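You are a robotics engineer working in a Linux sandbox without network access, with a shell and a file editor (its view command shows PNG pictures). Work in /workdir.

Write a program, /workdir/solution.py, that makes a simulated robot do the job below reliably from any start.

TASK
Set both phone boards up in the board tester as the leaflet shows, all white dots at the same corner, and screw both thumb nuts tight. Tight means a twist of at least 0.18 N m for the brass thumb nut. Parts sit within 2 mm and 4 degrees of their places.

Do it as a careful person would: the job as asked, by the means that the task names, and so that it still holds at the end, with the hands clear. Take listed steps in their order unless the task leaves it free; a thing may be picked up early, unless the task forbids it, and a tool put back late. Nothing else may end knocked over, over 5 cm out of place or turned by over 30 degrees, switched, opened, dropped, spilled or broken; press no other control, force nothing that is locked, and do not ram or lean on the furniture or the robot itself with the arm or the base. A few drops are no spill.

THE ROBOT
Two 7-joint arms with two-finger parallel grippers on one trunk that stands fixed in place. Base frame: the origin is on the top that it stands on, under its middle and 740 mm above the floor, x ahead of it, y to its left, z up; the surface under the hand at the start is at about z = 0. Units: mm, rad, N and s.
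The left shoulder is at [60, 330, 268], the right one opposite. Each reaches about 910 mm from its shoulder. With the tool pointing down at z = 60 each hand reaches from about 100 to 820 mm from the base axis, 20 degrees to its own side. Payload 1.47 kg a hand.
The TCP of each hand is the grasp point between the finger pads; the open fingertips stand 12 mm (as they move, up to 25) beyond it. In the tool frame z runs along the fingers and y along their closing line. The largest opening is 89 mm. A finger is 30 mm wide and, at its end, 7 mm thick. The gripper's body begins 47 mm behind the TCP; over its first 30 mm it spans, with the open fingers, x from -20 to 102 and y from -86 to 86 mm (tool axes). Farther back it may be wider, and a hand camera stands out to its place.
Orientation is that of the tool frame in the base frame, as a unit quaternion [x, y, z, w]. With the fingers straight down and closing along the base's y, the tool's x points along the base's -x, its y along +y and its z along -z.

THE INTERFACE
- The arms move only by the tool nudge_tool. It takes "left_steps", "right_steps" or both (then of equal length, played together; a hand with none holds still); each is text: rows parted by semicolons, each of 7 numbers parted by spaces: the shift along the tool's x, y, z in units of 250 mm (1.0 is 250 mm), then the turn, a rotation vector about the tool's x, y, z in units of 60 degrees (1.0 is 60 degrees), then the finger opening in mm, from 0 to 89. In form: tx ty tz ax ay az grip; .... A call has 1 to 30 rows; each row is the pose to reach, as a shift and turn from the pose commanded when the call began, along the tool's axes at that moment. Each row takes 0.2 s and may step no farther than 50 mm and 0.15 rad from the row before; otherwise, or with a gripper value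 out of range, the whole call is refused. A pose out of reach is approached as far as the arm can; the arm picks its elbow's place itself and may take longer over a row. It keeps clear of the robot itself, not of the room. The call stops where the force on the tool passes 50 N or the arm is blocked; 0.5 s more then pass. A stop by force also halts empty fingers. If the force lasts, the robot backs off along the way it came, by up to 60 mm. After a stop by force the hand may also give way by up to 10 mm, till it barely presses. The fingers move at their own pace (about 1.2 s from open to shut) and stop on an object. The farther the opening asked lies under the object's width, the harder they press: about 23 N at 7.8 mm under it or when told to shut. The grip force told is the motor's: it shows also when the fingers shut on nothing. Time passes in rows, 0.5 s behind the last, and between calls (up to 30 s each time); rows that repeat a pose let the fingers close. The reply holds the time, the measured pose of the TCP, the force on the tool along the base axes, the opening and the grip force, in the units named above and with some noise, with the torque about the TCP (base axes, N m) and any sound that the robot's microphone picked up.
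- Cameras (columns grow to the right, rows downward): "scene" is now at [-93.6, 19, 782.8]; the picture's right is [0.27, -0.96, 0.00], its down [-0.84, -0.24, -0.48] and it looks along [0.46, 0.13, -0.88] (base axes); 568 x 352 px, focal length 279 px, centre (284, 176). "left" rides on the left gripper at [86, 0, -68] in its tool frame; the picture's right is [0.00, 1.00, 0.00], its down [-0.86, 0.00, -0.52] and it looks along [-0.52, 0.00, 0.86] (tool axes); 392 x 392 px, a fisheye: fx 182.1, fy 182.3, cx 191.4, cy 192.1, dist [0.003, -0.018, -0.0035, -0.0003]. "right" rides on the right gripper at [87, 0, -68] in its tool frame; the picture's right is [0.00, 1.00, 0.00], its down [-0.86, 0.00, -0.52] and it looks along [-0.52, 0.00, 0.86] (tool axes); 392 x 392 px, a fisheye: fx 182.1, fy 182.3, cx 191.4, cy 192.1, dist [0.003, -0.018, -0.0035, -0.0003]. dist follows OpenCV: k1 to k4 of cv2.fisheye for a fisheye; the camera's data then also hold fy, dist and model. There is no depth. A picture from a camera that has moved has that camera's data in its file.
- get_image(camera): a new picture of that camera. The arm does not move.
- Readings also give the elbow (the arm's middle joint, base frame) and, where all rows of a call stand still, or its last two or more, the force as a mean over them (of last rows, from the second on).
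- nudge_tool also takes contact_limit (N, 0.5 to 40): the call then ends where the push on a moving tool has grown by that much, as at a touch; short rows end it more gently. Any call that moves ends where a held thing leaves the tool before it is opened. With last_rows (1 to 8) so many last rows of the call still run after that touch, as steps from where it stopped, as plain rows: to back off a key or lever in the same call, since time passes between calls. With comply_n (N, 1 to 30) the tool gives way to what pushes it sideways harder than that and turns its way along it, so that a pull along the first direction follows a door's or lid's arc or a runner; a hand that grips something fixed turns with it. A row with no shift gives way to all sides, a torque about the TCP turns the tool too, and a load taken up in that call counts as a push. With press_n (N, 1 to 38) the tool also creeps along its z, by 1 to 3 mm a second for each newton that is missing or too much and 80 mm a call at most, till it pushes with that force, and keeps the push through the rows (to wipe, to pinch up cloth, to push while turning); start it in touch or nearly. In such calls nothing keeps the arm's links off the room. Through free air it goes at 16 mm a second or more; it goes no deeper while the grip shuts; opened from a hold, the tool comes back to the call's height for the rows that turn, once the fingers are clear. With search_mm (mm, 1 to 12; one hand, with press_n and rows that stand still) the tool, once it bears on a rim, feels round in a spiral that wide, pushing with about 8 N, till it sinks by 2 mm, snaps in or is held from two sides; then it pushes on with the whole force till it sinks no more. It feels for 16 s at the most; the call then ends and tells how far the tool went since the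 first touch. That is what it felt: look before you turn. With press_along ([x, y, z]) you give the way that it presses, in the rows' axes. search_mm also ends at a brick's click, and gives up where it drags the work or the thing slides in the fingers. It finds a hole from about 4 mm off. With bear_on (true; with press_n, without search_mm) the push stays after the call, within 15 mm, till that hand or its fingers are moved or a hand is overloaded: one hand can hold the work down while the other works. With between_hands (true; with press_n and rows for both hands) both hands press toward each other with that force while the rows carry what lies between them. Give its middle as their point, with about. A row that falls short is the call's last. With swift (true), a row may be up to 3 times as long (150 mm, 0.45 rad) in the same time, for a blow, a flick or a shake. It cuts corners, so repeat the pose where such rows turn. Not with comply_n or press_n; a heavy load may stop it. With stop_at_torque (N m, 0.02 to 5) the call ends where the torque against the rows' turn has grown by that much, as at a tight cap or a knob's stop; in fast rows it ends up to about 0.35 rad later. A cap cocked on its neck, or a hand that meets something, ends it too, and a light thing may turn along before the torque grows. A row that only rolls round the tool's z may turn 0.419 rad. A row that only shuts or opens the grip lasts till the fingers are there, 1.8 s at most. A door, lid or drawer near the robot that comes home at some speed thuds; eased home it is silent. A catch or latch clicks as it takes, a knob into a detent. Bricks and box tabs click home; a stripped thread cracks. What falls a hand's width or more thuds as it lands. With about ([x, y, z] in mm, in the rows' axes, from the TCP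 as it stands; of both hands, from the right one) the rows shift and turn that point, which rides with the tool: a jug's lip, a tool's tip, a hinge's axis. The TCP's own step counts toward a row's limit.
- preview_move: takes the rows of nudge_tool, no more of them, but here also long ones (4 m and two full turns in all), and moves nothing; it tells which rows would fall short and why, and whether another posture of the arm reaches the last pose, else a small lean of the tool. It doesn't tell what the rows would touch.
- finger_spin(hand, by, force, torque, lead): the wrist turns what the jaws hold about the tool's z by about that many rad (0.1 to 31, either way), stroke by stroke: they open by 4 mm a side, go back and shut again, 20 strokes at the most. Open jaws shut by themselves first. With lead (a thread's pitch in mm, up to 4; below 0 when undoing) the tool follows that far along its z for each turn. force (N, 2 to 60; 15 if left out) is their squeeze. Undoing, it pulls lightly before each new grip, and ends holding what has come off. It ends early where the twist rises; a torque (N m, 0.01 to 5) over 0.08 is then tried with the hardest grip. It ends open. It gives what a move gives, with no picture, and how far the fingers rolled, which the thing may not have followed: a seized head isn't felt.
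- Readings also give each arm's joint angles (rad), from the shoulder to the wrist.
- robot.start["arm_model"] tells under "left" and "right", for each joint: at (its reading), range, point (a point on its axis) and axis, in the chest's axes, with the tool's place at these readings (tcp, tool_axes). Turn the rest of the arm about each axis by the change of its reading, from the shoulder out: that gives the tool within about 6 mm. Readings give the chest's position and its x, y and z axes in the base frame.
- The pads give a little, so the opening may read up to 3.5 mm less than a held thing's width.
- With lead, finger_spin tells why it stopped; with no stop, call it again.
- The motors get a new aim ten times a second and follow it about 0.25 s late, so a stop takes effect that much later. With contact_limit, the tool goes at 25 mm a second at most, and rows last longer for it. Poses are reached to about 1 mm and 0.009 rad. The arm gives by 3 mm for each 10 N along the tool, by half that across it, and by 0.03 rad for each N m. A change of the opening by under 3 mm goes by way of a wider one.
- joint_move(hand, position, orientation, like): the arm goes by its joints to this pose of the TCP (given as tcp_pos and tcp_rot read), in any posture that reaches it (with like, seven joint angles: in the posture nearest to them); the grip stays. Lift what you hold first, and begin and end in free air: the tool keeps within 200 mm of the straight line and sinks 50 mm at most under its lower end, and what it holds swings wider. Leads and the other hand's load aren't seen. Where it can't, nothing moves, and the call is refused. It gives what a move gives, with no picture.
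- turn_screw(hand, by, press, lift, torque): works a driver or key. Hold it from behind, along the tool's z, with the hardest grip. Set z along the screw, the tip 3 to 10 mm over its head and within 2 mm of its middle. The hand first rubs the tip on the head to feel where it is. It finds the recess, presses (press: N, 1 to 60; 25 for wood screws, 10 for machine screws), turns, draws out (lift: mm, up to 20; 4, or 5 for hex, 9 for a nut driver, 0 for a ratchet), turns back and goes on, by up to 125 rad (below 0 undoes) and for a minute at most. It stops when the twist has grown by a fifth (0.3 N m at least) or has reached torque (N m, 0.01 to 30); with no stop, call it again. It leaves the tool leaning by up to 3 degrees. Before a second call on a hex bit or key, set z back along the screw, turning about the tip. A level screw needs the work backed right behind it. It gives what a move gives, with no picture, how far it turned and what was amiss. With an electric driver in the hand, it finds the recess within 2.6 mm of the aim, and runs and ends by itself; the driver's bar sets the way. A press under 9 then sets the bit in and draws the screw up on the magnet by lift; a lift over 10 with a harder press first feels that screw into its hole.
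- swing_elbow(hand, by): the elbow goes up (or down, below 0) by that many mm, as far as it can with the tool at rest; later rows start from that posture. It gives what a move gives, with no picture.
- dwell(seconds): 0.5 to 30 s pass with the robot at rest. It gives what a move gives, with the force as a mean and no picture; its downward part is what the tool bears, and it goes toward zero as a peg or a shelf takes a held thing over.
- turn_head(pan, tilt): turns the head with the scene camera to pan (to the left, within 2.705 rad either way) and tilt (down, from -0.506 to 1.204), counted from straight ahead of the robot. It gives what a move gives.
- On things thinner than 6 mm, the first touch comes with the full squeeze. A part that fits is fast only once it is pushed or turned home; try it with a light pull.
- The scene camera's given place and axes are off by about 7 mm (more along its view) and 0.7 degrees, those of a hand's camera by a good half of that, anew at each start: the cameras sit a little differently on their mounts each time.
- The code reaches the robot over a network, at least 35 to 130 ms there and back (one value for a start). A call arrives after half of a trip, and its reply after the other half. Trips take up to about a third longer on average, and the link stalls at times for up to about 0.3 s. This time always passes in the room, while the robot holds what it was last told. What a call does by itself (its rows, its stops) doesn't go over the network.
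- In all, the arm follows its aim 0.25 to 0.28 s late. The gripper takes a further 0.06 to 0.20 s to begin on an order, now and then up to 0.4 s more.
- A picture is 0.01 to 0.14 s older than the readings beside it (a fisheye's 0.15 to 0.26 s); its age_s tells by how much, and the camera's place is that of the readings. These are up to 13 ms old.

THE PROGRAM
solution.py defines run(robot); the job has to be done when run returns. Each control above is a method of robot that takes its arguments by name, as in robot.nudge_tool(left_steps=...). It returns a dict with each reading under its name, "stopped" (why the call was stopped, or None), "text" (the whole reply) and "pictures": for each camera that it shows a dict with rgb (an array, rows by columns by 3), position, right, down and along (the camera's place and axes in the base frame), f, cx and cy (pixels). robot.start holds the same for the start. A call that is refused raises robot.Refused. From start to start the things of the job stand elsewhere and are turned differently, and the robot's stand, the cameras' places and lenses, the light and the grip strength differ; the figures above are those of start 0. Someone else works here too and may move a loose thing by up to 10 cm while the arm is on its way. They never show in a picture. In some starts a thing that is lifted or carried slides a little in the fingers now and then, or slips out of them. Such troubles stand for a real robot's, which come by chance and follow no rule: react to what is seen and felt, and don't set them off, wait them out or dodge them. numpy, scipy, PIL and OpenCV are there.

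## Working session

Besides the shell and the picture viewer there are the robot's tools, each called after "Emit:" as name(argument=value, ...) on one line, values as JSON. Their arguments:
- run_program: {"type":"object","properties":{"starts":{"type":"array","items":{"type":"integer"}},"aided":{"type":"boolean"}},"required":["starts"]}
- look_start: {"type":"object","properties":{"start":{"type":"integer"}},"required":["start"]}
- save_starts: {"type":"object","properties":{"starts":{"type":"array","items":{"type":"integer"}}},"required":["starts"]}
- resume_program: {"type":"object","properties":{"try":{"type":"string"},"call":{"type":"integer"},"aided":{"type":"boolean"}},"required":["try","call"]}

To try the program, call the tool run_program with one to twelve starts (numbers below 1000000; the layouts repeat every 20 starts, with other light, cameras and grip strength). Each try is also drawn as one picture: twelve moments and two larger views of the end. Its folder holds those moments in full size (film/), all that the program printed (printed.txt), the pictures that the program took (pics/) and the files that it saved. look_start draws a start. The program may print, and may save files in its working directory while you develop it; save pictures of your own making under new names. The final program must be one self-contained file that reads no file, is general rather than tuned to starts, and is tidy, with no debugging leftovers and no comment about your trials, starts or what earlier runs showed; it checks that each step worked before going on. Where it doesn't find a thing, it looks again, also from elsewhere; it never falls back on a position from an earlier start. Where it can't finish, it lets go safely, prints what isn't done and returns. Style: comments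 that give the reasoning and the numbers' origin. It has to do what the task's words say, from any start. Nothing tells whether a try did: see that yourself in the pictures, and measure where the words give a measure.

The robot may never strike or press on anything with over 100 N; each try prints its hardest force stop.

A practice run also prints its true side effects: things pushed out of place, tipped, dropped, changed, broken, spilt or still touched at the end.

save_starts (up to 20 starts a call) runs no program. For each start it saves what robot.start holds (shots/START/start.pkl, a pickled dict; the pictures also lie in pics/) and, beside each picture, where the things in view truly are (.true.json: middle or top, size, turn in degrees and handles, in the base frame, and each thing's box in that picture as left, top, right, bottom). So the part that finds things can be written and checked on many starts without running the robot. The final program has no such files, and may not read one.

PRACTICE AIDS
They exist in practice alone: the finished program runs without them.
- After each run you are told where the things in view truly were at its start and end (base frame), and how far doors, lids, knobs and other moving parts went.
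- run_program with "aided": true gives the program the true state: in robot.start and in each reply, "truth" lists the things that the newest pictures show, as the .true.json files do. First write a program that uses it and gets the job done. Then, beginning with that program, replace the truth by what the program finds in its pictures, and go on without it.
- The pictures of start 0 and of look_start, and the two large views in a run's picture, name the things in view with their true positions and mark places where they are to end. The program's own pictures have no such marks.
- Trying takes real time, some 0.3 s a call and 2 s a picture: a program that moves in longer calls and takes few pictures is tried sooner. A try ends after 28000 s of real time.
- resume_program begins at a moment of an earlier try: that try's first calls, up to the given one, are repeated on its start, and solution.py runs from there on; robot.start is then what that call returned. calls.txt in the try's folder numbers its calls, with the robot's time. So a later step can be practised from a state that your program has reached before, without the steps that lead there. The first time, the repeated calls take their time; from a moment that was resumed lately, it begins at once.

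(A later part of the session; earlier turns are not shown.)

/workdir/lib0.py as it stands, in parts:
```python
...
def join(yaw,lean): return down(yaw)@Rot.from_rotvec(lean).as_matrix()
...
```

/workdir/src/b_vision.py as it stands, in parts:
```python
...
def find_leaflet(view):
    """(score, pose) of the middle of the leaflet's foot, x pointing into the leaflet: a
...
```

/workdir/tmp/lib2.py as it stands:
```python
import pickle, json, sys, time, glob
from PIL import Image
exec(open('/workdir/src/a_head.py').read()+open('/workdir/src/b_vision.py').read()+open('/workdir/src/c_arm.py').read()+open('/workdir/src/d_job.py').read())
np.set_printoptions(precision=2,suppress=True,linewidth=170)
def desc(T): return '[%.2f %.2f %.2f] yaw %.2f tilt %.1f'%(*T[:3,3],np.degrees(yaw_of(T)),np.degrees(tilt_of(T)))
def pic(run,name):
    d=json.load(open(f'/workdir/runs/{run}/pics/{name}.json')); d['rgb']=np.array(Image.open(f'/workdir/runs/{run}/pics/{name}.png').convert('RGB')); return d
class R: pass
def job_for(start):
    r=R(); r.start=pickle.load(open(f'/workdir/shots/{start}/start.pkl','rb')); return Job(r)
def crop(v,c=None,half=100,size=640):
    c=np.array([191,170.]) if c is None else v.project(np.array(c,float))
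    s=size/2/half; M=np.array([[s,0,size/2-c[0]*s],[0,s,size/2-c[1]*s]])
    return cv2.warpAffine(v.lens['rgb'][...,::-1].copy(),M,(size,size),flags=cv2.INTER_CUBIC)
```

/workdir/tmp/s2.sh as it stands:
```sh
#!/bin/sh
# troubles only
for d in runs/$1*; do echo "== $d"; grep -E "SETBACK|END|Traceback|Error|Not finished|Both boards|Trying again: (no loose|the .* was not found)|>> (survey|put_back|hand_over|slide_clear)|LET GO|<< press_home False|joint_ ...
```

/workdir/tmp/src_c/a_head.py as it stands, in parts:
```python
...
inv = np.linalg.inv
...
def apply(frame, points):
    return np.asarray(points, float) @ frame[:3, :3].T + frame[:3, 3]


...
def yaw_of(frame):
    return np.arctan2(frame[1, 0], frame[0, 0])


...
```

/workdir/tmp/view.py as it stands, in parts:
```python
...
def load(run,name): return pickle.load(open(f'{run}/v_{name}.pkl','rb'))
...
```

```bash
cd /workdir; tmp/s2.sh 044 140 | grep -v "joint_move\|^      t:\|SETBACK let go"; for d in runs/044*; do grep -A1 finger_spin $d/printed.txt | grep -o "rose to the torque[^|]*" | tr '\n' ';' | cut -c1-200; echo; done
```

```text
== runs/044_start210
  61.8 SETBACK the left arm stopped: the held thing left the tool
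 103.4 SLIDE locating plate [0.02 0.00 -3.14] yaw 0.00 tilt 0.2 q 0.98
 189.4 << press_home False
 288.5 SLIDE logic board [-0.00 0.00 -3.80] yaw 0.00 tilt 0.7 q 0.96
Both boards are set up in the tester and both thumb nuts are tight.
 875.2 END real 595 s, calls 579, looks 58
== runs/044_start211
 158.3 << press_home False
Both boards are set up in the tester and both thumb nuts are tight.
 859.8 END real 600 s, calls 549, looks 54
== runs/044_start212
 239.6 SLIDE logic board [0.01 0.00 -1.76] yaw -0.00 tilt 1.3 q 0.96
 291.1 SETBACK the pressure plate slipped out of the fingers
 349.3 SLIDE pressure plate [0.04 0.00 -3.32] yaw -0.00 tilt 0.4 q 0.94
Both boards are set up in the tester and both thumb nuts are tight.
 939.5 END real 662 s, calls 580, looks 56
== runs/044_start213
  94.8 SETBACK the signal board slipped out of the fingers
 225.8 SLIDE logic board [0.01 0.00 -2.04] yaw -0.00 tilt 0.0 q 0.96
 278.5 SLIDE pressure plate [-0.01 -0.00 -3.42] yaw 0.00 tilt 0.1 q 0.93
 325.4 SLIDE thumb nut [0.00 -0.00 -2.84] yaw -0.00 tilt 0.0 q 1.00
Both boards are set up in the tester and both thumb nuts are tight.
 780.8 END real 539 s, calls 515, looks 51
== runs/044_start214
 150.1 SLIDE pin plate [-0.01 0.00 -4.19] yaw 0.00 tilt 0.4 q 0.92
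 160.7 SETBACK the pin plate slipped out of the fingers
 209.4 SETBACK the fingers met something on the way to the pin plate
 225.0 SETBACK the fingers met something on the way to the pin plate
 231.2 >> slide_clear pin plate 
 246.8 SETBACK the pin plate had to be slid clear
 277.4 SETBACK the pin plate has to be set down and taken anew
 277.4 >> put_back
 316.4 >> hand_over pin plate
 356.8 SETBACK the pin plate lay upside down
 356.8 >> put_back
 503.2 SETBACK the pressure plate slipped out of the fingers
Both boards are set up in the tester and both thumb nuts are tight.
1091.1 END real 762 s, calls 855, looks 72
rose to the torque asked for;rose to the torque asked for;rose to the torque asked for;

rose to the torque asked for;rose to the torque asked for;rose to the torque asked for;

rose to the torque asked for;rose to the torque asked for;rose to the torque asked for;

rose to the torque asked for;rose to the torque asked for;rose to the torque asked for;

rose to the torque asked for;rose to the torque asked for;rose to the torque asked for;
```

Emit:
run_program(starts=[215,216,217,218,219], aided=true)

```text
start 215: the program ran to its end; ended at 881 s after 555 calls; force stops 1, the hardest at 50 N; side effects: none; picture: runs/045_start215/film.png
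truly, at the start (base frame, mm): tester base middle [299.0, 172.0, 29.0], turned -88.0 degrees; locating plate middle [290.0, 372.0, 22.0], turned -90.0 degrees; signal board middle [320.0, -9.0, 19.0], turned -108.0 degrees; pin plate middle [375.0, 372.0, 22.0], turned -90.0 degrees; logic board middle [251.0, 13.0, 19.0], turned -108.0 degrees; pressure plate middle [205.0, 372.0, 21.0], turned -90.0 degrees; brass thumb nut middle [342.0, -158.0, 8.0], turned -129.0 degrees; brass thumb nut middle [343.0, -91.0, 12.0], turned -95.0 degrees; board tester leaflet middle [577.0, 202.0, 133.0], turned -80.0 degrees; board rest middle [277.0, -25.0, 9.0], turned -108.0 degrees; plate rest middle [290.0, 372.0, 9.0], turned -90.0 degrees; insulating tape middle [610.0, -350.0, 10.0], turned -90.0 degrees
truly, at the end (base frame, mm): tester base middle [297.0, 174.0, 29.0], turned -89.0 degrees; locating plate middle [298.0, 174.0, 25.0], turned -89.0 degrees; pin plate middle [298.0, 174.0, 34.0], turned -89.0 degrees; logic board middle [298.0, 174.0, 37.0], turned -90.0 degrees; pressure plate middle [298.0, 174.0, 42.0], turned -89.0 degrees; brass thumb nut middle [297.0, 222.0, 54.0], turned 31.0 degrees; brass thumb nut middle [298.0, 126.0, 54.0], turned -140.0 degrees; board rest middle [275.0, -24.0, 8.0], turned -108.0 degrees; board tester leaflet middle [577.0, 202.0, 133.0], turned -80.0 degrees; plate rest middle [290.0, 372.0, 9.0], turned -90.0 degrees
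                                                                                                  .                                                                                                                                                                                                                                                                                                                                                                                                               .                                                                                                                                                                                                                                                                                                                                                                                                               .                                                                                                                                                                                                                                                                                                                                                                                                               .                                                                                                                                                                                                                                                                                                                                                                                                               .                                                                                                                                                                                                                                                                                                                                                                                                               .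                                                                                                                                                                                                                                                                                                                                                                                                               .

start 216: the program ran to its end; ended at 695 s after 624 calls; force stops 0; side effects: none; picture: runs/045_start216/film.png
truly, at the start (base frame, mm): tester base middle [241.0, 188.0, 29.0], turned 151.0 degrees; locating plate middle [302.0, 395.0, 22.0], turned -87.0 degrees; signal board middle [385.0, 42.0, 19.0], turned -85.0 degrees; pin plate middle [387.0, 400.0, 22.0], turned -87.0 degrees; logic board middle [313.0, 36.0, 19.0], turned -85.0 degrees; pressure plate middle [217.0, 391.0, 21.0], turned -87.0 degrees; brass thumb nut middle [301.0, -102.0, 8.0], turned 37.0 degrees; brass thumb nut middle [469.0, -78.0, 8.0], turned 34.0 degrees; board rest middle [352.0, 11.0, 9.0], turned -85.0 degrees; plate rest middle [302.0, 395.0, 9.0], turned -87.0 degrees; insulating tape middle [660.0, -300.0, 10.0], turned -90.0 degrees; board tester leaflet middle [586.0, 255.0, 133.0], turned -94.0 degrees; enamel mug middle [650.0, 700.0, 40.0], turned 60.0 degrees
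truly, at the end (base frame, mm): tester base middle [241.0, 188.0, 29.0], turned 151.0 degrees; locating plate middle [241.0, 188.0, 25.0], turned 151.0 degrees; pin plate middle [241.0, 188.0, 34.0], turned 151.0 degrees; pressure plate middle [241.0, 188.0, 42.0], turned 151.0 degrees; brass thumb nut middle [283.0, 165.0, 57.0], turned 108.0 degrees; brass thumb nut middle [469.0, -78.0, 8.0], turned 34.0 degrees; board rest middle [352.0, 11.0, 9.0], turned -85.0 degrees; insulating tape middle [660.0, -300.0, 10.0], turned -90.0 degrees; board tester leaflet middle [586.0, 255.0, 133.0], turned -94.0 degrees
                                                                                                  .                                                                                                                                                                                                                                                                                                                                                                                                               .                                                                                                                                                                                                                                                                                                                                                                                                               .                                                                                                                                                                                                                                                                                                                                                                                                               .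                                                                                                                                                                                                                                                                                                                                                                                                               .                                                                                                                                                                                                                                                                                                                                                                                                               .                                                                                                                                                                                                                                                                                                                                                                                                               .

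start 217: the program ran to its end; ended at 841 s after 583 calls; force stops 0; side effects: none; picture: runs/045_start217/film.png
truly, at the start (base frame, mm): tester base middle [336.0, 132.0, 29.0], turned -118.0 degrees; locating plate middle [287.0, 378.0, 22.0], turned -97.0 degrees; signal board middle [362.0, -43.0, 19.0], turned -95.0 degrees; pin plate middle [372.0, 368.0, 22.0], turned -97.0 degrees; logic board middle [290.0, -36.0, 19.0], turned -95.0 degrees; pressure plate middle [203.0, 388.0, 21.0], turned -97.0 degrees; brass thumb nut middle [388.0, -151.0, 12.0], turned 118.0 degrees; brass thumb nut middle [405.0, -82.0, 12.0], turned -87.0 degrees; board tester leaflet middle [559.0, 51.0, 133.0], turned -95.0 degrees; board rest middle [324.0, -68.0, 9.0], turned -95.0 degrees; plate rest middle [287.0, 378.0, 9.0], turned -97.0 degrees; insulating tape middle [610.0, -350.0, 10.0], turned -90.0 degrees
truly, at the end (base frame, mm): tester base middle [335.0, 132.0, 29.0], turned -118.0 degrees; locating plate middle [335.0, 132.0, 25.0], turned -117.0 degrees; pin plate middle [335.0, 132.0, 34.0], turned -118.0 degrees; logic board middle [335.0, 132.0, 37.0], turned -118.0 degrees; pressure plate middle [335.0, 133.0, 42.0], turned -118.0 degrees; brass thumb nut middle [313.0, 90.0, 54.0], turned 159.0 degrees; brass thumb nut middle [357.0, 175.0, 54.0], turned 135.0 degrees; board rest middle [324.0, -68.0, 9.0], turned -95.0 degrees; board tester leaflet middle [559.0, 51.0, 133.0], turned -95.0 degrees; plate rest middle [287.0, 378.0, 9.0], turned -97.0 degrees
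                                                                                                  .                                                                                                                                                                                                                                                                                                                                                                                                               .                                                                                                                                                                                                                                                                                                                                                                                                               .                                                                                                                                                                                                                                                                                                                                                                                                               .                                                                                                                                                                                                                                                                                                                                                                                                               .                                                                                                                                                                                                                                                                                                                                                                                                               .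                                                                                                                                                                                                                                                                                                                                                                                                               .

start 218: the program ran to its end; ended at 889 s after 512 calls; force stops 0; side effects: none; picture: runs/045_start218/film.png
truly, at the start (base frame, mm): tester base middle [231.0, 75.0, 29.0], turned -106.0 degrees; locating plate middle [412.0, 338.0, 22.0], turned -90.0 degrees; signal board middle [453.0, -60.0, 19.0], turned -91.0 degrees; pin plate middle [497.0, 338.0, 22.0], turned -90.0 degrees; logic board middle [381.0, -58.0, 19.0], turned -91.0 degrees; pressure plate middle [327.0, 338.0, 21.0], turned -90.0 degrees; brass thumb nut middle [198.0, -98.0, 8.0], turned 139.0 degrees; brass thumb nut middle [294.0, -151.0, 8.0], turned 115.0 degrees; board rest middle [417.0, -87.0, 9.0], turned -91.0 degrees; board tester leaflet middle [616.0, 24.0, 133.0], turned -91.0 degrees; plate rest middle [412.0, 338.0, 9.0], turned -90.0 degrees
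truly, at the end (base frame, mm): tester base middle [231.0, 75.0, 29.0], turned -106.0 degrees; locating plate middle [231.0, 75.0, 25.0], turned -106.0 degrees; pin plate middle [231.0, 75.0, 34.0], turned -106.0 degrees; logic board middle [232.0, 75.0, 37.0], turned -105.0 degrees; pressure plate middle [231.0, 75.0, 42.0], turned -106.0 degrees; brass thumb nut middle [245.0, 121.0, 54.0], turned -81.0 degrees; brass thumb nut middle [218.0, 29.0, 54.0], turned 29.0 degrees; board rest middle [417.0, -87.0, 9.0], turned -91.0 degrees; board tester leaflet middle [616.0, 24.0, 133.0], turned -91.0 degrees; plate rest middle [412.0, 338.0, 9.0], turned -90.0 degrees
                                                                                                  .                                                                                                                                                                                                                                                                                                                                                                                                               .                                                                                                                                                                                                                                                                                                                                                                                                               .                                                                                                                                                                                                                                                                                                                                                                                                               .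                                                                                                                                                                                                                                                                                                                                                                                                               .                                                                                                                                                                                                                                                                                                                                                                                                               .                                                                                                                                                                                                                                                                                                                                                                                                               .

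start 219: the program ran to its end; ended at 1224 s after 875 calls; force stops 0; side effects: none; picture: runs/045_start219/film.png
truly, at the start (base frame, mm): tester base middle [231.0, 166.0, 29.0], turned 104.0 degrees; locating plate middle [378.0, 378.0, 22.0], turned -72.0 degrees; signal board middle [368.0, -15.0, 19.0], turned -88.0 degrees; pin plate middle [459.0, 404.0, 22.0], turned -72.0 degrees; logic board middle [296.0, -17.0, 19.0], turned -88.0 degrees; pressure plate middle [297.0, 351.0, 21.0], turned -72.0 degrees; brass thumb nut middle [211.0, -17.0, 8.0], turned 64.0 degrees; brass thumb nut middle [472.0, -57.0, 8.0], turned -155.0 degrees; board tester leaflet middle [645.0, 107.0, 133.0], turned -87.0 degrees; board rest middle [333.0, -44.0, 9.0], turned -88.0 degrees; plate rest middle [378.0, 378.0, 9.0], turned -72.0 degrees; enamel mug middle [650.0, 650.0, 40.0], turned 60.0 degrees
truly, at the end (base frame, mm): tester base middle [231.0, 166.0, 29.0], turned 104.0 degrees; locating plate middle [230.0, 167.0, 25.0], turned 104.0 degrees; pin plate middle [230.0, 166.0, 34.0], turned 104.0 degrees; logic board middle [230.0, 166.0, 37.0], turned 104.0 degrees; pressure plate middle [230.0, 166.0, 42.0], turned 104.0 degrees; brass thumb nut middle [242.0, 120.0, 54.0], turned -134.0 degrees; brass thumb nut middle [219.0, 213.0, 54.0], turned -71.0 degrees; plate rest middle [390.0, 385.0, 9.0], turned -69.0 degrees; board rest middle [333.0, -44.0, 9.0], turned -88.0 degrees
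                                                                                                  .                                                                                                                                                                                                                                                                                                                                                                                                               .                                                                                                                                                                                                                                                                                                                                                                                                               .                                                                                                                                                                                                                                                                                                                                                                                                               .                                                                                                                                                                                                                                                                                                                                                                                                               .                                                                                                                                                                                                                                                                                                                                                                                                               .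                                                                                                                                                                                                                                                                                                                                                                                                               .
```

```bash
cd /workdir; tmp/s2.sh 045 170 | grep -v "^      t:\|SETBACK let go"
```

```text
== runs/045_start215
 450.9 >> put_back
Both boards are set up in the tester and both thumb nuts are tight.
 881.2 END real 609 s, calls 555, looks 53
== runs/045_start216
 469.7 SETBACK no hand can get there
 469.7 >> survey -0.8
 488.6 #412 joint_move 'left', 'position': [300.0, 480.0, 320.0], 'like': [-0.56, -0.68, 0.0, 2.36, 0.0, 1.45, -2.13], 'orientation': [0.7071067811865476, -0.707106781186
 504.6 SETBACK no hand can get there
 504.6 >> survey 0.8
 538.3 SETBACK no hand can get there
Trying again: no loose thumb nut was found within reach
 554.3 SETBACK no hand can get there
 554.3 >> survey -0.8
 580.5 SETBACK no hand can get there
 580.5 >> survey 0.8
 613.8 SETBACK no hand can get there
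Trying again: no loose thumb nut was found within reach
 630.3 SETBACK no hand can get there
 630.3 >> survey -0.8
 656.6 SETBACK no hand can get there
 656.6 >> survey 0.8
 689.8 SETBACK no hand can get there
Not finished, as too many attempts failed, the last as no loose thumb nut was found within reach. Not done: 2 of the thumb nuts may not be tight.
 694.6 END real 437 s, calls 624, looks 76
== runs/045_start217
 220.8 >> survey -0.8
 303.0 >> put_back
 518.3 >> put_back
Both boards are set up in the tester and both thumb nuts are tight.
 841.2 END real 584 s, calls 583, looks 58
== runs/045_start218
Both boards are set up in the tester and both thumb nuts are tight.
 888.9 END real 611 s, calls 512, looks 52
== runs/045_start219
 190.0 SETBACK the left arm stopped: the held thing left the tool
 200.9 #181 joint_move 'left', 'position': [300.0, 480.0, 320.0], 'like': [-0.56, -0.68, 0.0, 2.36, 0.0, 1.45, -2.13], 'orientation': [0.7071067811865476, -0.707106781186
 248.4 SETBACK the fingers met something on the way to the pin plate
 276.0 SETBACK the fingers met something on the way to the pin plate
 291.1 >> slide_clear pin plate 
 308.1 SETBACK the pin plate had to be slid clear
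 315.8 SETBACK the pin plate is not where it was seen
 315.8 >> survey -0.8
 345.9 SETBACK the fingers met something on the way to the pin plate
 358.9 SETBACK the fingers met something on the way to the pin plate
 364.9 >> slide_clear pin plate 
 380.5 SETBACK the pin plate had to be slid clear
 538.4 SLIDE pressure plate [-0.01 0.00 -2.13] yaw -0.00 tilt 0.0 q 0.95
 690.6 SETBACK the fingers did not close on the thumb nut
Both boards are set up in the tester and both thumb nuts are tight.
1224.3 END real 827 s, calls 875, looks 82
```

```bash
cd /workdir; awk '$1+0>=440 && $1+0<=506' runs/045_start216/printed.txt | cut -c1-230 | head -60; echo; grep -n "50 N\|force on\|passed" runs/045_start215/printed.txt | cut -c1-300 | head; grep -n -i "stop" runs/045_start215/calls.txt | cut -c1-260 | head
```

```text
 444.3 #370 finger_spin {'hand': 'left', 'by': 18.84955592153876, 'torque': 0.3, 'lead': np.float64(1.0)} 
 444.3 >> inspect_nut -48.0
 446.9   grip 89.0 gap 88.4 force 0.0 F [-0.9, -0.3, 0.1] z 100.8
 454.7 #379 look 33 left [221.2 132.2 105.4] yaw 32.3 lean [0.1 0.3] j7 69 elbow z 535 
 454.7    fit_edges tester base [241.81 188.48 -0.02] yaw 150.93 tilt 0.0 q 0.90 n 112 TRUE [241.0, 188.0] yaw 151.0 tilt 0 z [0.0, 58.0] 
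 456.5 #382 look 34 left [287.3 167.4 103.9] yaw 32.7 lean [0.3 0.1] j7 59 elbow z 553 
 456.5    best_fit thumb nut [283.87 165.21 49.68] yaw 150.93 tilt 0.0 q 0.83
 456.5 << nut height 3.68 TRUE [283.0, 165.0] yaw 108.0 tilt 0 z [49.0, 64.0]
 456.5 >> fetch_nut
 456.5    spot thumb nut []
 456.5    spot thumb nut ['0.68 [470. -84.]', '0.12 [418. -46.]', '0.10 [ 646. -310.]']
 460.6 #387 look 35 left [403.2 -105.7 98.4] yaw 23.5 lean [0.1 0.1] j7 86 elbow z 504 
 460.6    spot thumb nut ['0.77 [470. -78.]', '0.13 [342.  42.]', '0.12 [342. -48.]', '0.11 [422. -42.]']
 469.7 #393 look 36 left [470.6 -79.8 89.4] yaw 167.0 lean [ 0.1 -0.1] j7 -121 elbow z 449 
 469.7    fit_nut [468.10 -77.78 0.17] yaw 1.55 tilt 11.4 axis [0.2  0.   0.98] misfit 0.0193 TRUE [469.0, -78.0] yaw 34.0 tilt 0 z [0.0, 15.0]
 469.7    fit_edges thumb nut(u) [470.68 -77.78 5.84] yaw -0.00 tilt 0.0 q 0.53 n 63 TRUE [469.0, -78.0] yaw 34.0 tilt 0 z [0.0, 15.0] 
 469.7    fit_edges thumb nut [470.51 -77.79 -0.53] yaw -0.00 tilt 0.0 q 0.98 n 85 TRUE [469.0, -78.0] yaw 34.0 tilt 0 z [0.0, 15.0] 
 469.7    fit_edges thumb nut [470.43 -77.75 -0.00] yaw -0.00 tilt 0.0 q 0.99 n 86 TRUE [469.0, -78.0] yaw 34.0 tilt 0 z [0.0, 15.0] 
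 469.7 SETBACK no hand can get there
 469.7 >> survey -0.8
 474.4 #398 look 37 left [264.6 -93.7 259.5] yaw -119.4 lean [-0.  19.8] j7 -56 elbow z 552 
 477.7 #403 look 38 left [442.3 -36.1 262.3] yaw -98.7 lean [ 0.3 19.8] j7 -59 elbow z 551 
 482.0 #408 look 39 left [411.7 317.0 259.1] yaw -59.1 lean [ 0.3 20.2] j7 -38 elbow z 476 WOUND
 488.6 #412 joint_move {'hand': 'left', 'position': [300.0, 480.0, 320.0], 'like': [-0.56, -0.68, 0.0, 2.36, 0.0, 1.45, -2.13], 'orientation': [0.7071067811865476, -0.7071067811865475, -4.329780281177466e-17, -1.6081226496766364e-
 488.6 PARKED left [-0.595, -0.672, 0.024, 2.361, 0.016, 1.454, -2.147]
 492.6 #417 look 40 left [229.0 170.6 259.4] yaw -101.1 lean [ 0.1 19.9] j7 -105 elbow z 432 
 492.6    spot thumb nut ['0.15 [278. 162.]', '0.11 [288.  56.]', '0.11 [404.  64.]', '0.11 [410. -44.]']
 492.6    spot thumb nut ['0.64 [470. -78.]', '0.11 [410.  66.]', '0.11 [416. -42.]']
 492.6    spot thumb nut ['0.65 [470. -66.]', '0.10 [410.  82.]', '0.10 [296.  72.]']
 492.6    spot thumb nut ['0.72 [464. -72.]', '0.13 [222. 320.]', '0.12 [402.  72.]', '0.12 [288.  64.]']
 494.1 #418 ELBOW [-166.2, 361.9, 458.8] [228.2, 170.6, 259.6] [0.183, -1.051, 0.159, 2.744, 0.49, 1.436, -1.567] None
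 498.1 #423 look 41 left [439.1 -9.5 98.8] yaw -62.2 lean [ 0.2 -0.1] j7 -5 elbow z 522 
 498.1    spot thumb nut ['0.79 [470. -78.]', '0.10 [336. -50.]', '0.10 [422. -42.]', '0.10 [414.  54.]']
 504.6 #429 look 42 left [470.4 -77.2 91.9] yaw -177.1 lean [ 0.  -0.1] j7 -106 elbow z 454 
 504.6    fit_nut [467.85 -76.71 -0.02] yaw 2.74 tilt 13.3 axis [ 0.21 -0.09  0.97] misfit 0.0183 TRUE [469.0, -78.0] yaw 34.0 tilt 0 z [0.0, 15.0]
 504.6    fit_edges thumb nut(u) [470.23 -77.75 6.37] yaw 0.00 tilt 0.0 q 0.46 n 54 TRUE [469.0, -78.0] yaw 34.0 tilt 0 z [0.0, 15.0] 
 504.6    fit_edges thumb nut [470.11 -77.60 -0.18] yaw 0.00 tilt 0.0 q 0.87 n 76 TRUE [469.0, -78.0] yaw 34.0 tilt 0 z [0.0, 15.0] 
 504.6    fit_edges thumb nut [470.07 -77.60 -0.00] yaw -0.00 tilt 0.0 q 0.90 n 78 TRUE [469.0, -78.0] yaw 34.0 tilt 0 z [0.0, 15.0] 
 504.6 SETBACK no hand can get there
 504.6 >> survey 0.8

51:  91.2 #73 TEXT ['the left tool went since the first touch: [-1.5, 0.4, 0.0]', 'stopped in row 2 (left hand): the force on the tool passed its limit at 50 N (the readings are from after the stop); the commanded pose is now the measured one']
256:      t: 413.2 | left_tcp_pos: [295.9, 220.1, 75.1] | left_tcp_rot: [-0.371, 0.929, 0.016, 0.001] | left_wrist_force: [-0.8, 1.1, 0.2] | left_mean force: [-0.02, -0.31, 0.06] | left_wrist_torque: [0.02, -0.01, 0.02] | left_finger_gap: 37.7 | left_finger_force: 0.1 | left_joint angles: [0.908, -0
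316:      t: 565.6 | left_tcp_pos: [297.9, 125.3, 77.4] | left_tcp_rot: [0.186, 0.983, 0.0, -0.002] | left_wrist_force: [-0.6, -0.8, 0.5] | left_mean force: [0.08, 0.06, -1.07] | left_wrist_torque: [-0.02, 0.0, -0.01] | left_finger_gap: 38.3 | left_finger_force: 0.0 | left_joint angles: [0.815, -0.2
329:      t: 667.4 | left_tcp_pos: [298.2, 124.2, 74.6] | left_tcp_rot: [-0.672, 0.741, 0.0, -0.001] | left_wrist_force: [-0.3, 0.2, 0.4] | left_mean force: [-0.01, 0.07, 0.19] | left_wrist_torque: [0.02, 0.02, -0.02] | left_finger_gap: 39.8 | left_finger_force: 0.1 | left_joint angles: [0.524, -0.2
349:      t: 752.7 | left_tcp_pos: [296.5, 220.8, 76.3] | left_tcp_rot: [-0.023, 1.0, 0.002, 0.007] | left_wrist_force: [-0.5, -0.3, -0.3] | left_mean force: [0.06, -0.17, 0.17] | left_wrist_torque: [-0.02, -0.03, 0.01] | left_finger_gap: 38.6 | left_finger_force: 0.1 | left_joint angles: [0.874, -0
362:      t: 834.3 | left_tcp_pos: [296.9, 222.1, 78.3] | left_tcp_rot: [-0.357, 0.934, 0.0, 0.001] | left_wrist_force: [-0.4, 0.0, 0.7] | left_mean force: [0.11, 0.09, -0.11] | left_wrist_torque: [0.01, 0.03, 0.01] | left_finger_gap: 39.6 | left_finger_force: 0.0 | left_joint angles: [1.58, -1.236,
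383:      t: 870.9 | left_tcp_pos: [299.1, 126.3, 78.4] | left_tcp_rot: [0.981, 0.194, 0.0, 0.0] | left_wrist_force: [0.2, -0.1, 0.5] | left_mean force: [0.1, 0.16, -0.07] | left_wrist_torque: [0.0, 0.0, 0.01] | left_finger_gap: 38.3 | left_finger_force: 0.0 | left_joint angles: [0.991, -0.248, -0.3
```

View /workdir/runs/045_start216/film.png

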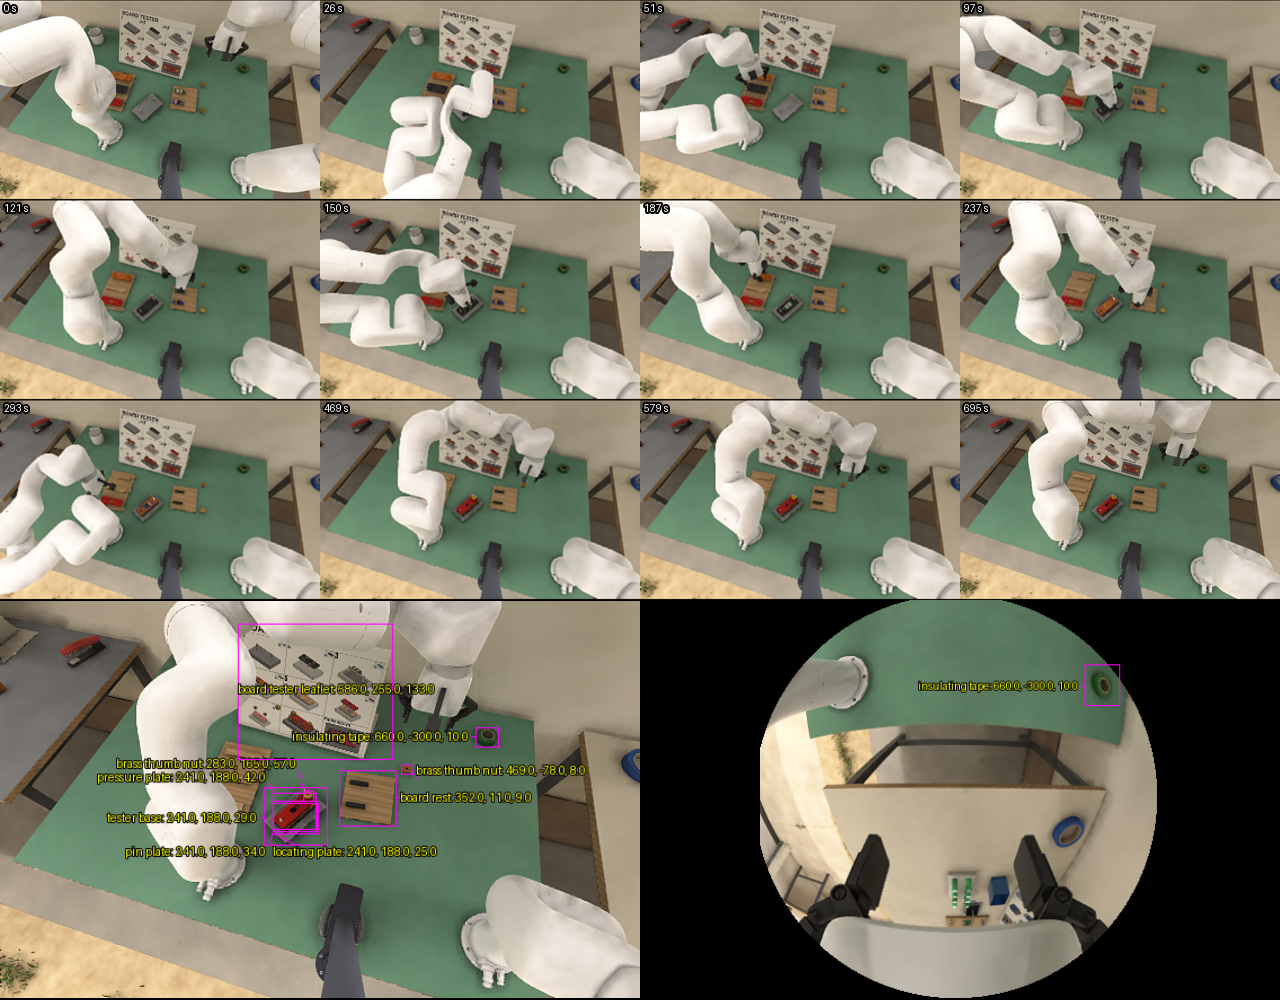

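Emit:
save_starts(starts=[216])

```text
shots/216: start.pkl, pics/000_scene.true.json, pics/000_right.true.json, pics/000_left.true.json
```

```bash
cd /workdir; ls shots | tr '\n' ' '; ls shots/216 shots/216/pics; head -12 runs/045_start216/printed.txt | cut -c1-200; sed -n 44,58p runs/045_start215/printed.txt | cut -c1-250
```

```text
0 1 10 102 11 119 12 13 14 15 16 17 18 19 2 216 3 4 5 57 6 7 8 9 shots/216:
pics
start.pkl

shots/216/pics:
000_left.json
000_left.png
000_left.true.json
000_right.json
000_right.png
000_right.true.json
000_scene.json
000_scene.png
000_scene.true.json
   0.0 >> calibrate
   0.0    spot tester base ['0.35 [244. 193.]', '0.32 [487. 340.]', '0.19 [472.  22.]', '0.18 [481. 184.]']
   0.0    spot tester base ['0.36 [610. 529.]', '0.30 [253. 142.]', '0.18 [454. 154.]', '0.17 [484. 316.]']
   5.5 PARKED right [-0.162, -0.709, -0.276, 2.358, -0.175, 1.475, -1.93]
   5.5    preview: left hand would fall short: row 4 (row 4: the arm is stretched; short by 9.0 mm and 0.017 rad; another posture of the arm reaches the last pose)
  14.8 #10 look 1 left [596.3 527.1 200.2] yaw -48.6 lean [ 0.1 25.1] j7 -86 elbow z 531 
  14.8    spot tester base ['0.23 [504. 433.]']
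  22.6 #16 look 2 left [216.1 144.0 202.5] yaw 66.7 lean [ 0.  10.3] j7 60 elbow z 263 
  22.6    spot tester base ['0.84 [240. 189.]', '0.11 [154. 331.]']
  22.6    measure tester base [240.75 188.52 -3.55] yaw 151.27 tilt 0.0 q 1.00 n 124 TRUE [241.0, 188.0] yaw 151.0 tilt 0 z [0.0, 58.0] 
  25.6 #21 look 3 left [213.9 140.0 96.4] yaw 65.0 lean [ 0.4 10. ] j7 67 elbow z 248 
  32.1 #26 look 4 left [222.4 200.1 99.7] yaw -38.2 lean [ 0.3 10.1] j7 41 elbow z 308 
  66.8 SLIDE locating plate [0.00 -0.00 -0.04] yaw 0.00 tilt 0.0 q 0.97
  66.8    follow held says [298.56 205.51 80.93] yaw -88.16 tilt 0.3 bias [-0.04  0.06  0.38] TRUE [297.0, 205.0] yaw -88.0 tilt 0 z [81.0, 91.0]
  66.8    fit_edges tester base [299.23 172.86 -0.18] yaw -87.96 tilt 0.0 q 1.00 n 53 TRUE [299.0, 172.0] yaw -88.0 tilt 0 z [0.0, 58.0] 
  71.8 #69   approach in 5 calls miss [ 0.39 -0.55 -0.06] rot [ 0.03  0.   -0.09]
  73.2 #70   feel from [ 0.    0.   42.94] TOUCH miss [-0.3   0.   39.54] rot [-0. -0. -0.] z 73.4 F [-0.7, 1.3, 0.6] gap 52.3
  75.8 #71   press 0 went [-0.1  0.3 -0.5] F [-5.9, 1.2, 9.5]
  76.8 #72   feel from [ 0.    0.   39.04] TOUCH miss [-0.2   0.2  38.94] rot [-0.  0.  0.] z 72.8 F [-1.4, 0.5, 1.2] gap 52.3
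  91.2 #73 TEXT ['the left tool went since the first touch: [-1.5, 0.4, 0.0]', 'stopped in row 2 (left hand): the force on the tool passed its limit at 50 N (the readings are from after the stop); the commanded pose is now the measured one']
  91.2 #73   press 3 went [ -1.6   0.6 -30. ] F [-0.3, -0.8, 0.2]
  92.2 #74   feel from [0.   0.   8.94] TOUCH miss [0.   0.   8.84] rot [0. 0. 0.] z 42.7 F [-0.8, 0.0, 1.2] gap 52.3
  93.3   grip 62.0 gap 62.0 force 0.1 F [-0.1, 0.0, -0.3] z 42.7
  96.0   grip 89.0 gap 88.8 force 0.1 F [0.2, -0.3, 0.4] z 100.9
  96.0 >> sits locating plate
  98.3 #83 look 9 left [299.1 209.2 99.5] yaw -87.9 lean [0. 0.] j7 -64 elbow z 551 
  98.3    fit_edges tester base [298.02 173.65 -0.15] yaw -89.10 tilt 0.0 q 0.93 n 115 TRUE [297.0, 173.0] yaw -89.0 tilt 0 z [0.0, 58.0] 
```

```bash
cd /workdir; cat > tmp/leaf.py <<'EOF'
exec(open('/workdir/tmp/lib2.py').read())
if len(sys.argv)>1 and sys.argv[1].endswith('.py'): exec(open(sys.argv[1]).read())
import os
for s in sorted(os.listdir('shots'),key=int):
    job=job_for(s); tr=None
    for c in ('scene','left','right'):
        d=json.load(open(f'shots/{s}/pics/000_{c}.true.json')); d=d['things'] if isinstance(d,dict) and 'things' in d else d
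        for t in d:
            if 'leaflet' in t['name']: tr=t
    out=[]
    for v in job.overviews:
        sc,w=find_leaflet(v)
        if w is None: out.append('none'); continue
        c=apply(inv(w),(*tr['centre'][:2],0))
        out.append('%.2f x %.0f y %.0f yaw %.1f'%(sc,c[0],c[1],np.degrees(yaw_of(w))-(tr['yaw']+90)))
    print(s,tr['centre'][:2],tr['yaw'],' | '.join(out))
EOF
python3 tmp/leaf.py; python3 -c "
import cv2,numpy as np
cv2.imwrite('/workdir/tmp/o.png',cv2.resize(np.hstack([cv2.imread('/workdir/shots/216/pics/000_%s.png'%c) for c in ('left','right')]),None,fx=1.7,fy=1.7))"
```

```text
0 [659.0, 14.0] -88.0 0.78 x 103 y -1 yaw -0.5 | 0.76 x 95 y 5 yaw 1.0
1 [589.0, -7.0] -89.0 0.71 x 101 y 1 yaw -1.0 | 0.69 x 101 y -15 yaw -1.0
2 [609.0, 150.0] -90.0 0.84 x 105 y 2 yaw 0.0 | 0.76 x 97 y -10 yaw 0.0
3 [633.0, 71.0] -93.0 0.72 x 93 y 12 yaw -0.0 | 0.69 x 93 y -4 yaw -0.0
4 [665.0, 200.0] -91.0 0.66 x 97 y 1 yaw -2.0 | 0.63 x 105 y 0 yaw 1.0
5 [658.0, 35.0] -89.0 0.78 x 98 y 0 yaw 0.5 | 0.76 x 98 y 4 yaw 0.5
6 [644.0, 93.0] -90.0 0.75 x 100 y 1 yaw 0.0 | 0.69 x 100 y -7 yaw 0.0
7 [640.0, 98.0] -88.0 0.75 x 100 y 3 yaw -0.5 | 0.75 x 100 y 1 yaw 1.0
8 [599.0, 220.0] -91.0 0.76 x 95 y 2 yaw -0.5 | 0.74 x 99 y 4 yaw 1.0
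9 [628.0, 66.0] -83.0 0.78 x 104 y -5 yaw -1.0 | 0.77 x 100 y -4 yaw -1.0
10 [604.0, 7.0] -90.0 0.73 x 104 y 10 yaw -1.5 | 0.74 x 100 y -1 yaw 0.0
11 [657.0, 172.0] -89.0 0.74 x 97 y 4 yaw -1.0 | 0.68 x 89 y -16 yaw -1.0
12 [600.0, 162.0] -91.0 0.69 x 97 y -17 yaw -2.0 | 0.63 x 96 y 2 yaw 1.0
13 [623.0, -25.0] -93.0 0.74 x 96 y -8 yaw -0.0 | 0.67 x 95 y 4 yaw -0.0
14 [605.0, 155.0] -91.0 0.73 x 97 y 7 yaw 1.0 | 0.61 x 97 y -1 yaw 1.0
15 [577.0, 202.0] -80.0 0.67 x 99 y -18 yaw -1.0 | 0.62 x 93 y -33 yaw -1.0
16 [586.0, 255.0] -94.0 0.72 x 98 y 0 yaw 1.0 | 0.74 x 98 y 4 yaw 1.0
17 [559.0, 51.0] -95.0 0.63 x 100 y -5 yaw 0.5 | 0.66 x 95 y 2 yaw 0.5
18 [616.0, 24.0] -91.0 0.71 x 104 y 7 yaw -0.5 | 0.74 x 100 y -4 yaw 1.0
19 [645.0, 107.0] -87.0 0.76 x 105 y 4 yaw -1.5 | 0.71 x 93 y -6 yaw 0.0
57 [559.0, 51.0] -95.0 0.78 x 103 y 3 yaw 0.5 | 0.62 x 103 y -1 yaw 0.5
102 [609.0, 150.0] -90.0 0.81 x 101 y 10 yaw 0.0 | 0.76 x 101 y -2 yaw 0.0
119 [645.0, 107.0] -87.0 0.68 x 98 y 10 yaw 0.0 | 0.69 x 101 y -10 yaw 0.0
216 [586.0, 255.0] -94.0 0.73 x 95 y 56 yaw 1.0 | 0.61 x 91 y -8 yaw 1.0
```

View /workdir/tmp/o.png

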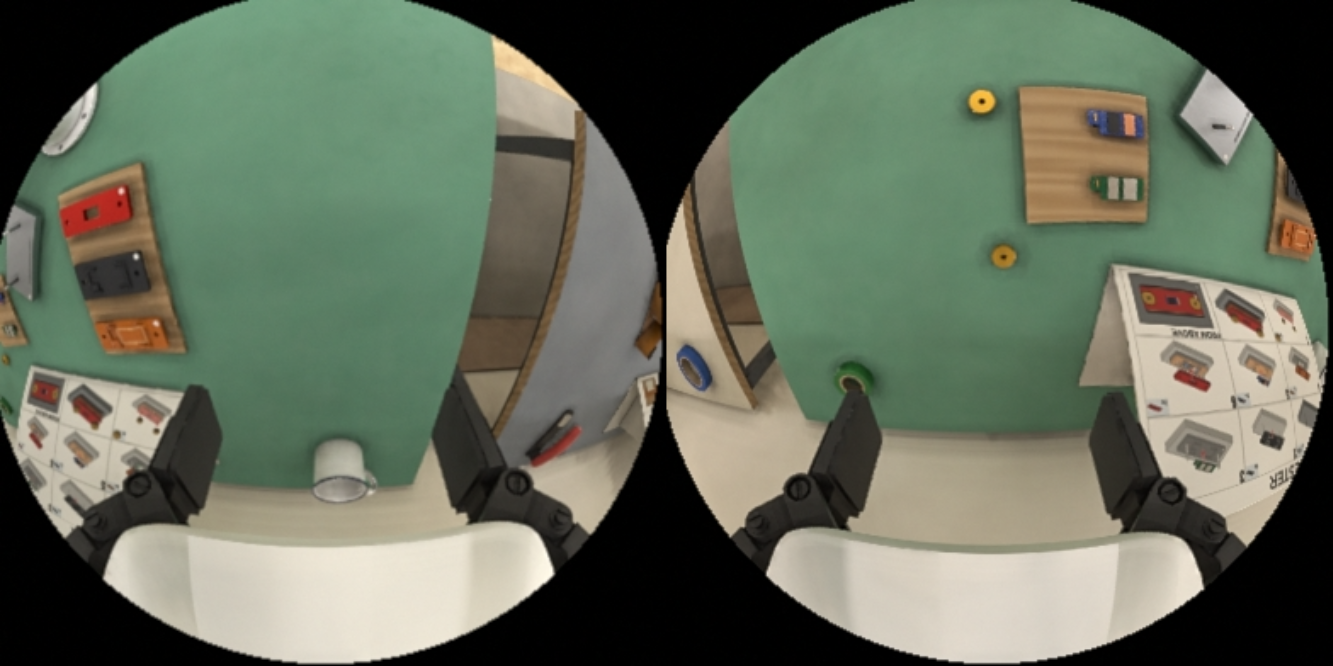

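Emit:
save_starts(starts=[220,221,222,223,224,225,226,227,228,229,230,231,232,233,234,235,236,237,238,239])

```text
shots/220: start.pkl, pics/000_scene.true.json, pics/000_right.true.json, pics/000_left.true.json
shots/221: start.pkl, pics/000_scene.true.json, pics/000_right.true.json, pics/000_left.true.json
shots/222: start.pkl, pics/000_scene.true.json, pics/000_right.true.json, pics/000_left.true.json
shots/223: start.pkl, pics/000_scene.true.json, pics/000_right.true.json, pics/000_left.true.json
shots/224: start.pkl, pics/000_scene.true.json, pics/000_right.true.json, pics/000_left.true.json
shots/225: start.pkl, pics/000_scene.true.json, pics/000_right.true.json, pics/000_left.true.json
shots/226: start.pkl, pics/000_scene.true.json, pics/000_right.true.json, pics/000_left.true.json
shots/227: start.pkl, pics/000_scene.true.json, pics/000_right.true.json, pics/000_left.true.json
shots/228: start.pkl, pics/000_scene.true.json, pics/000_right.true.json, pics/000_left.true.json
shots/229: start.pkl, pics/000_scene.true.json, pics/000_right.true.json, pics/000_left.true.json
shots/230: start.pkl, pics/000_scene.true.json, pics/000_right.true.json, pics/000_left.true.json
shots/231: start.pkl, pics/000_scene.true.json, pics/000_right.true.json, pics/000_left.true.json
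shots/232: start.pkl, pics/000_scene.true.json, pics/000_right.true.json, pics/000_left.true.json
shots/233: start.pkl, pics/000_scene.true.json, pics/000_right.true.json, pics/000_left.true.json
shots/234: start.pkl, pics/000_scene.true.json, pics/000_right.true.json, pics/000_left.true.json
shots/235: start.pkl, pics/000_scene.true.json, pics/000_right.true.json, pics/000_left.true.json
shots/236: start.pkl, pics/000_scene.true.json, pics/000_right.true.json, pics/000_left.true.json
shots/237: start.pkl, pics/000_scene.true.json, pics/000_right.true.json, pics/000_left.true.json
shots/238: start.pkl, pics/000_scene.true.json, pics/000_right.true.json, pics/000_left.true.json
shots/239: start.pkl, pics/000_scene.true.json, pics/000_right.true.json, pics/000_left.true.json
```

Emit:
save_starts(starts=[240,241,242,243,244,245,246,247,248,249,250,251,252,253,254,255,256,257,258,259])

```text
shots/240: start.pkl, pics/000_scene.true.json, pics/000_right.true.json, pics/000_left.true.json
shots/241: start.pkl, pics/000_scene.true.json, pics/000_right.true.json, pics/000_left.true.json
shots/242: start.pkl, pics/000_scene.true.json, pics/000_right.true.json, pics/000_left.true.json
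shots/243: start.pkl, pics/000_scene.true.json, pics/000_right.true.json, pics/000_left.true.json
shots/244: start.pkl, pics/000_scene.true.json, pics/000_right.true.json, pics/000_left.true.json
shots/245: start.pkl, pics/000_scene.true.json, pics/000_right.true.json, pics/000_left.true.json
shots/246: start.pkl, pics/000_scene.true.json, pics/000_right.true.json, pics/000_left.true.json
shots/247: start.pkl, pics/000_scene.true.json, pics/000_right.true.json, pics/000_left.true.json
shots/248: start.pkl, pics/000_scene.true.json, pics/000_right.true.json, pics/000_left.true.json
shots/249: start.pkl, pics/000_scene.true.json, pics/000_right.true.json, pics/000_left.true.json
shots/250: start.pkl, pics/000_scene.true.json, pics/000_right.true.json, pics/000_left.true.json
shots/251: start.pkl, pics/000_scene.true.json, pics/000_right.true.json, pics/000_left.true.json
shots/252: start.pkl, pics/000_scene.true.json, pics/000_right.true.json, pics/000_left.true.json
shots/253: start.pkl, pics/000_scene.true.json, pics/000_right.true.json, pics/000_left.true.json
shots/254: start.pkl, pics/000_scene.true.json, pics/000_right.true.json, pics/000_left.true.json
shots/255: start.pkl, pics/000_scene.true.json, pics/000_right.true.json, pics/000_left.true.json
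shots/256: start.pkl, pics/000_scene.true.json, pics/000_right.true.json, pics/000_left.true.json
shots/257: start.pkl, pics/000_scene.true.json, pics/000_right.true.json, pics/000_left.true.json
shots/258: start.pkl, pics/000_scene.true.json, pics/000_right.true.json, pics/000_left.true.json
shots/259: start.pkl, pics/000_scene.true.json, pics/000_right.true.json, pics/000_left.true.json
```

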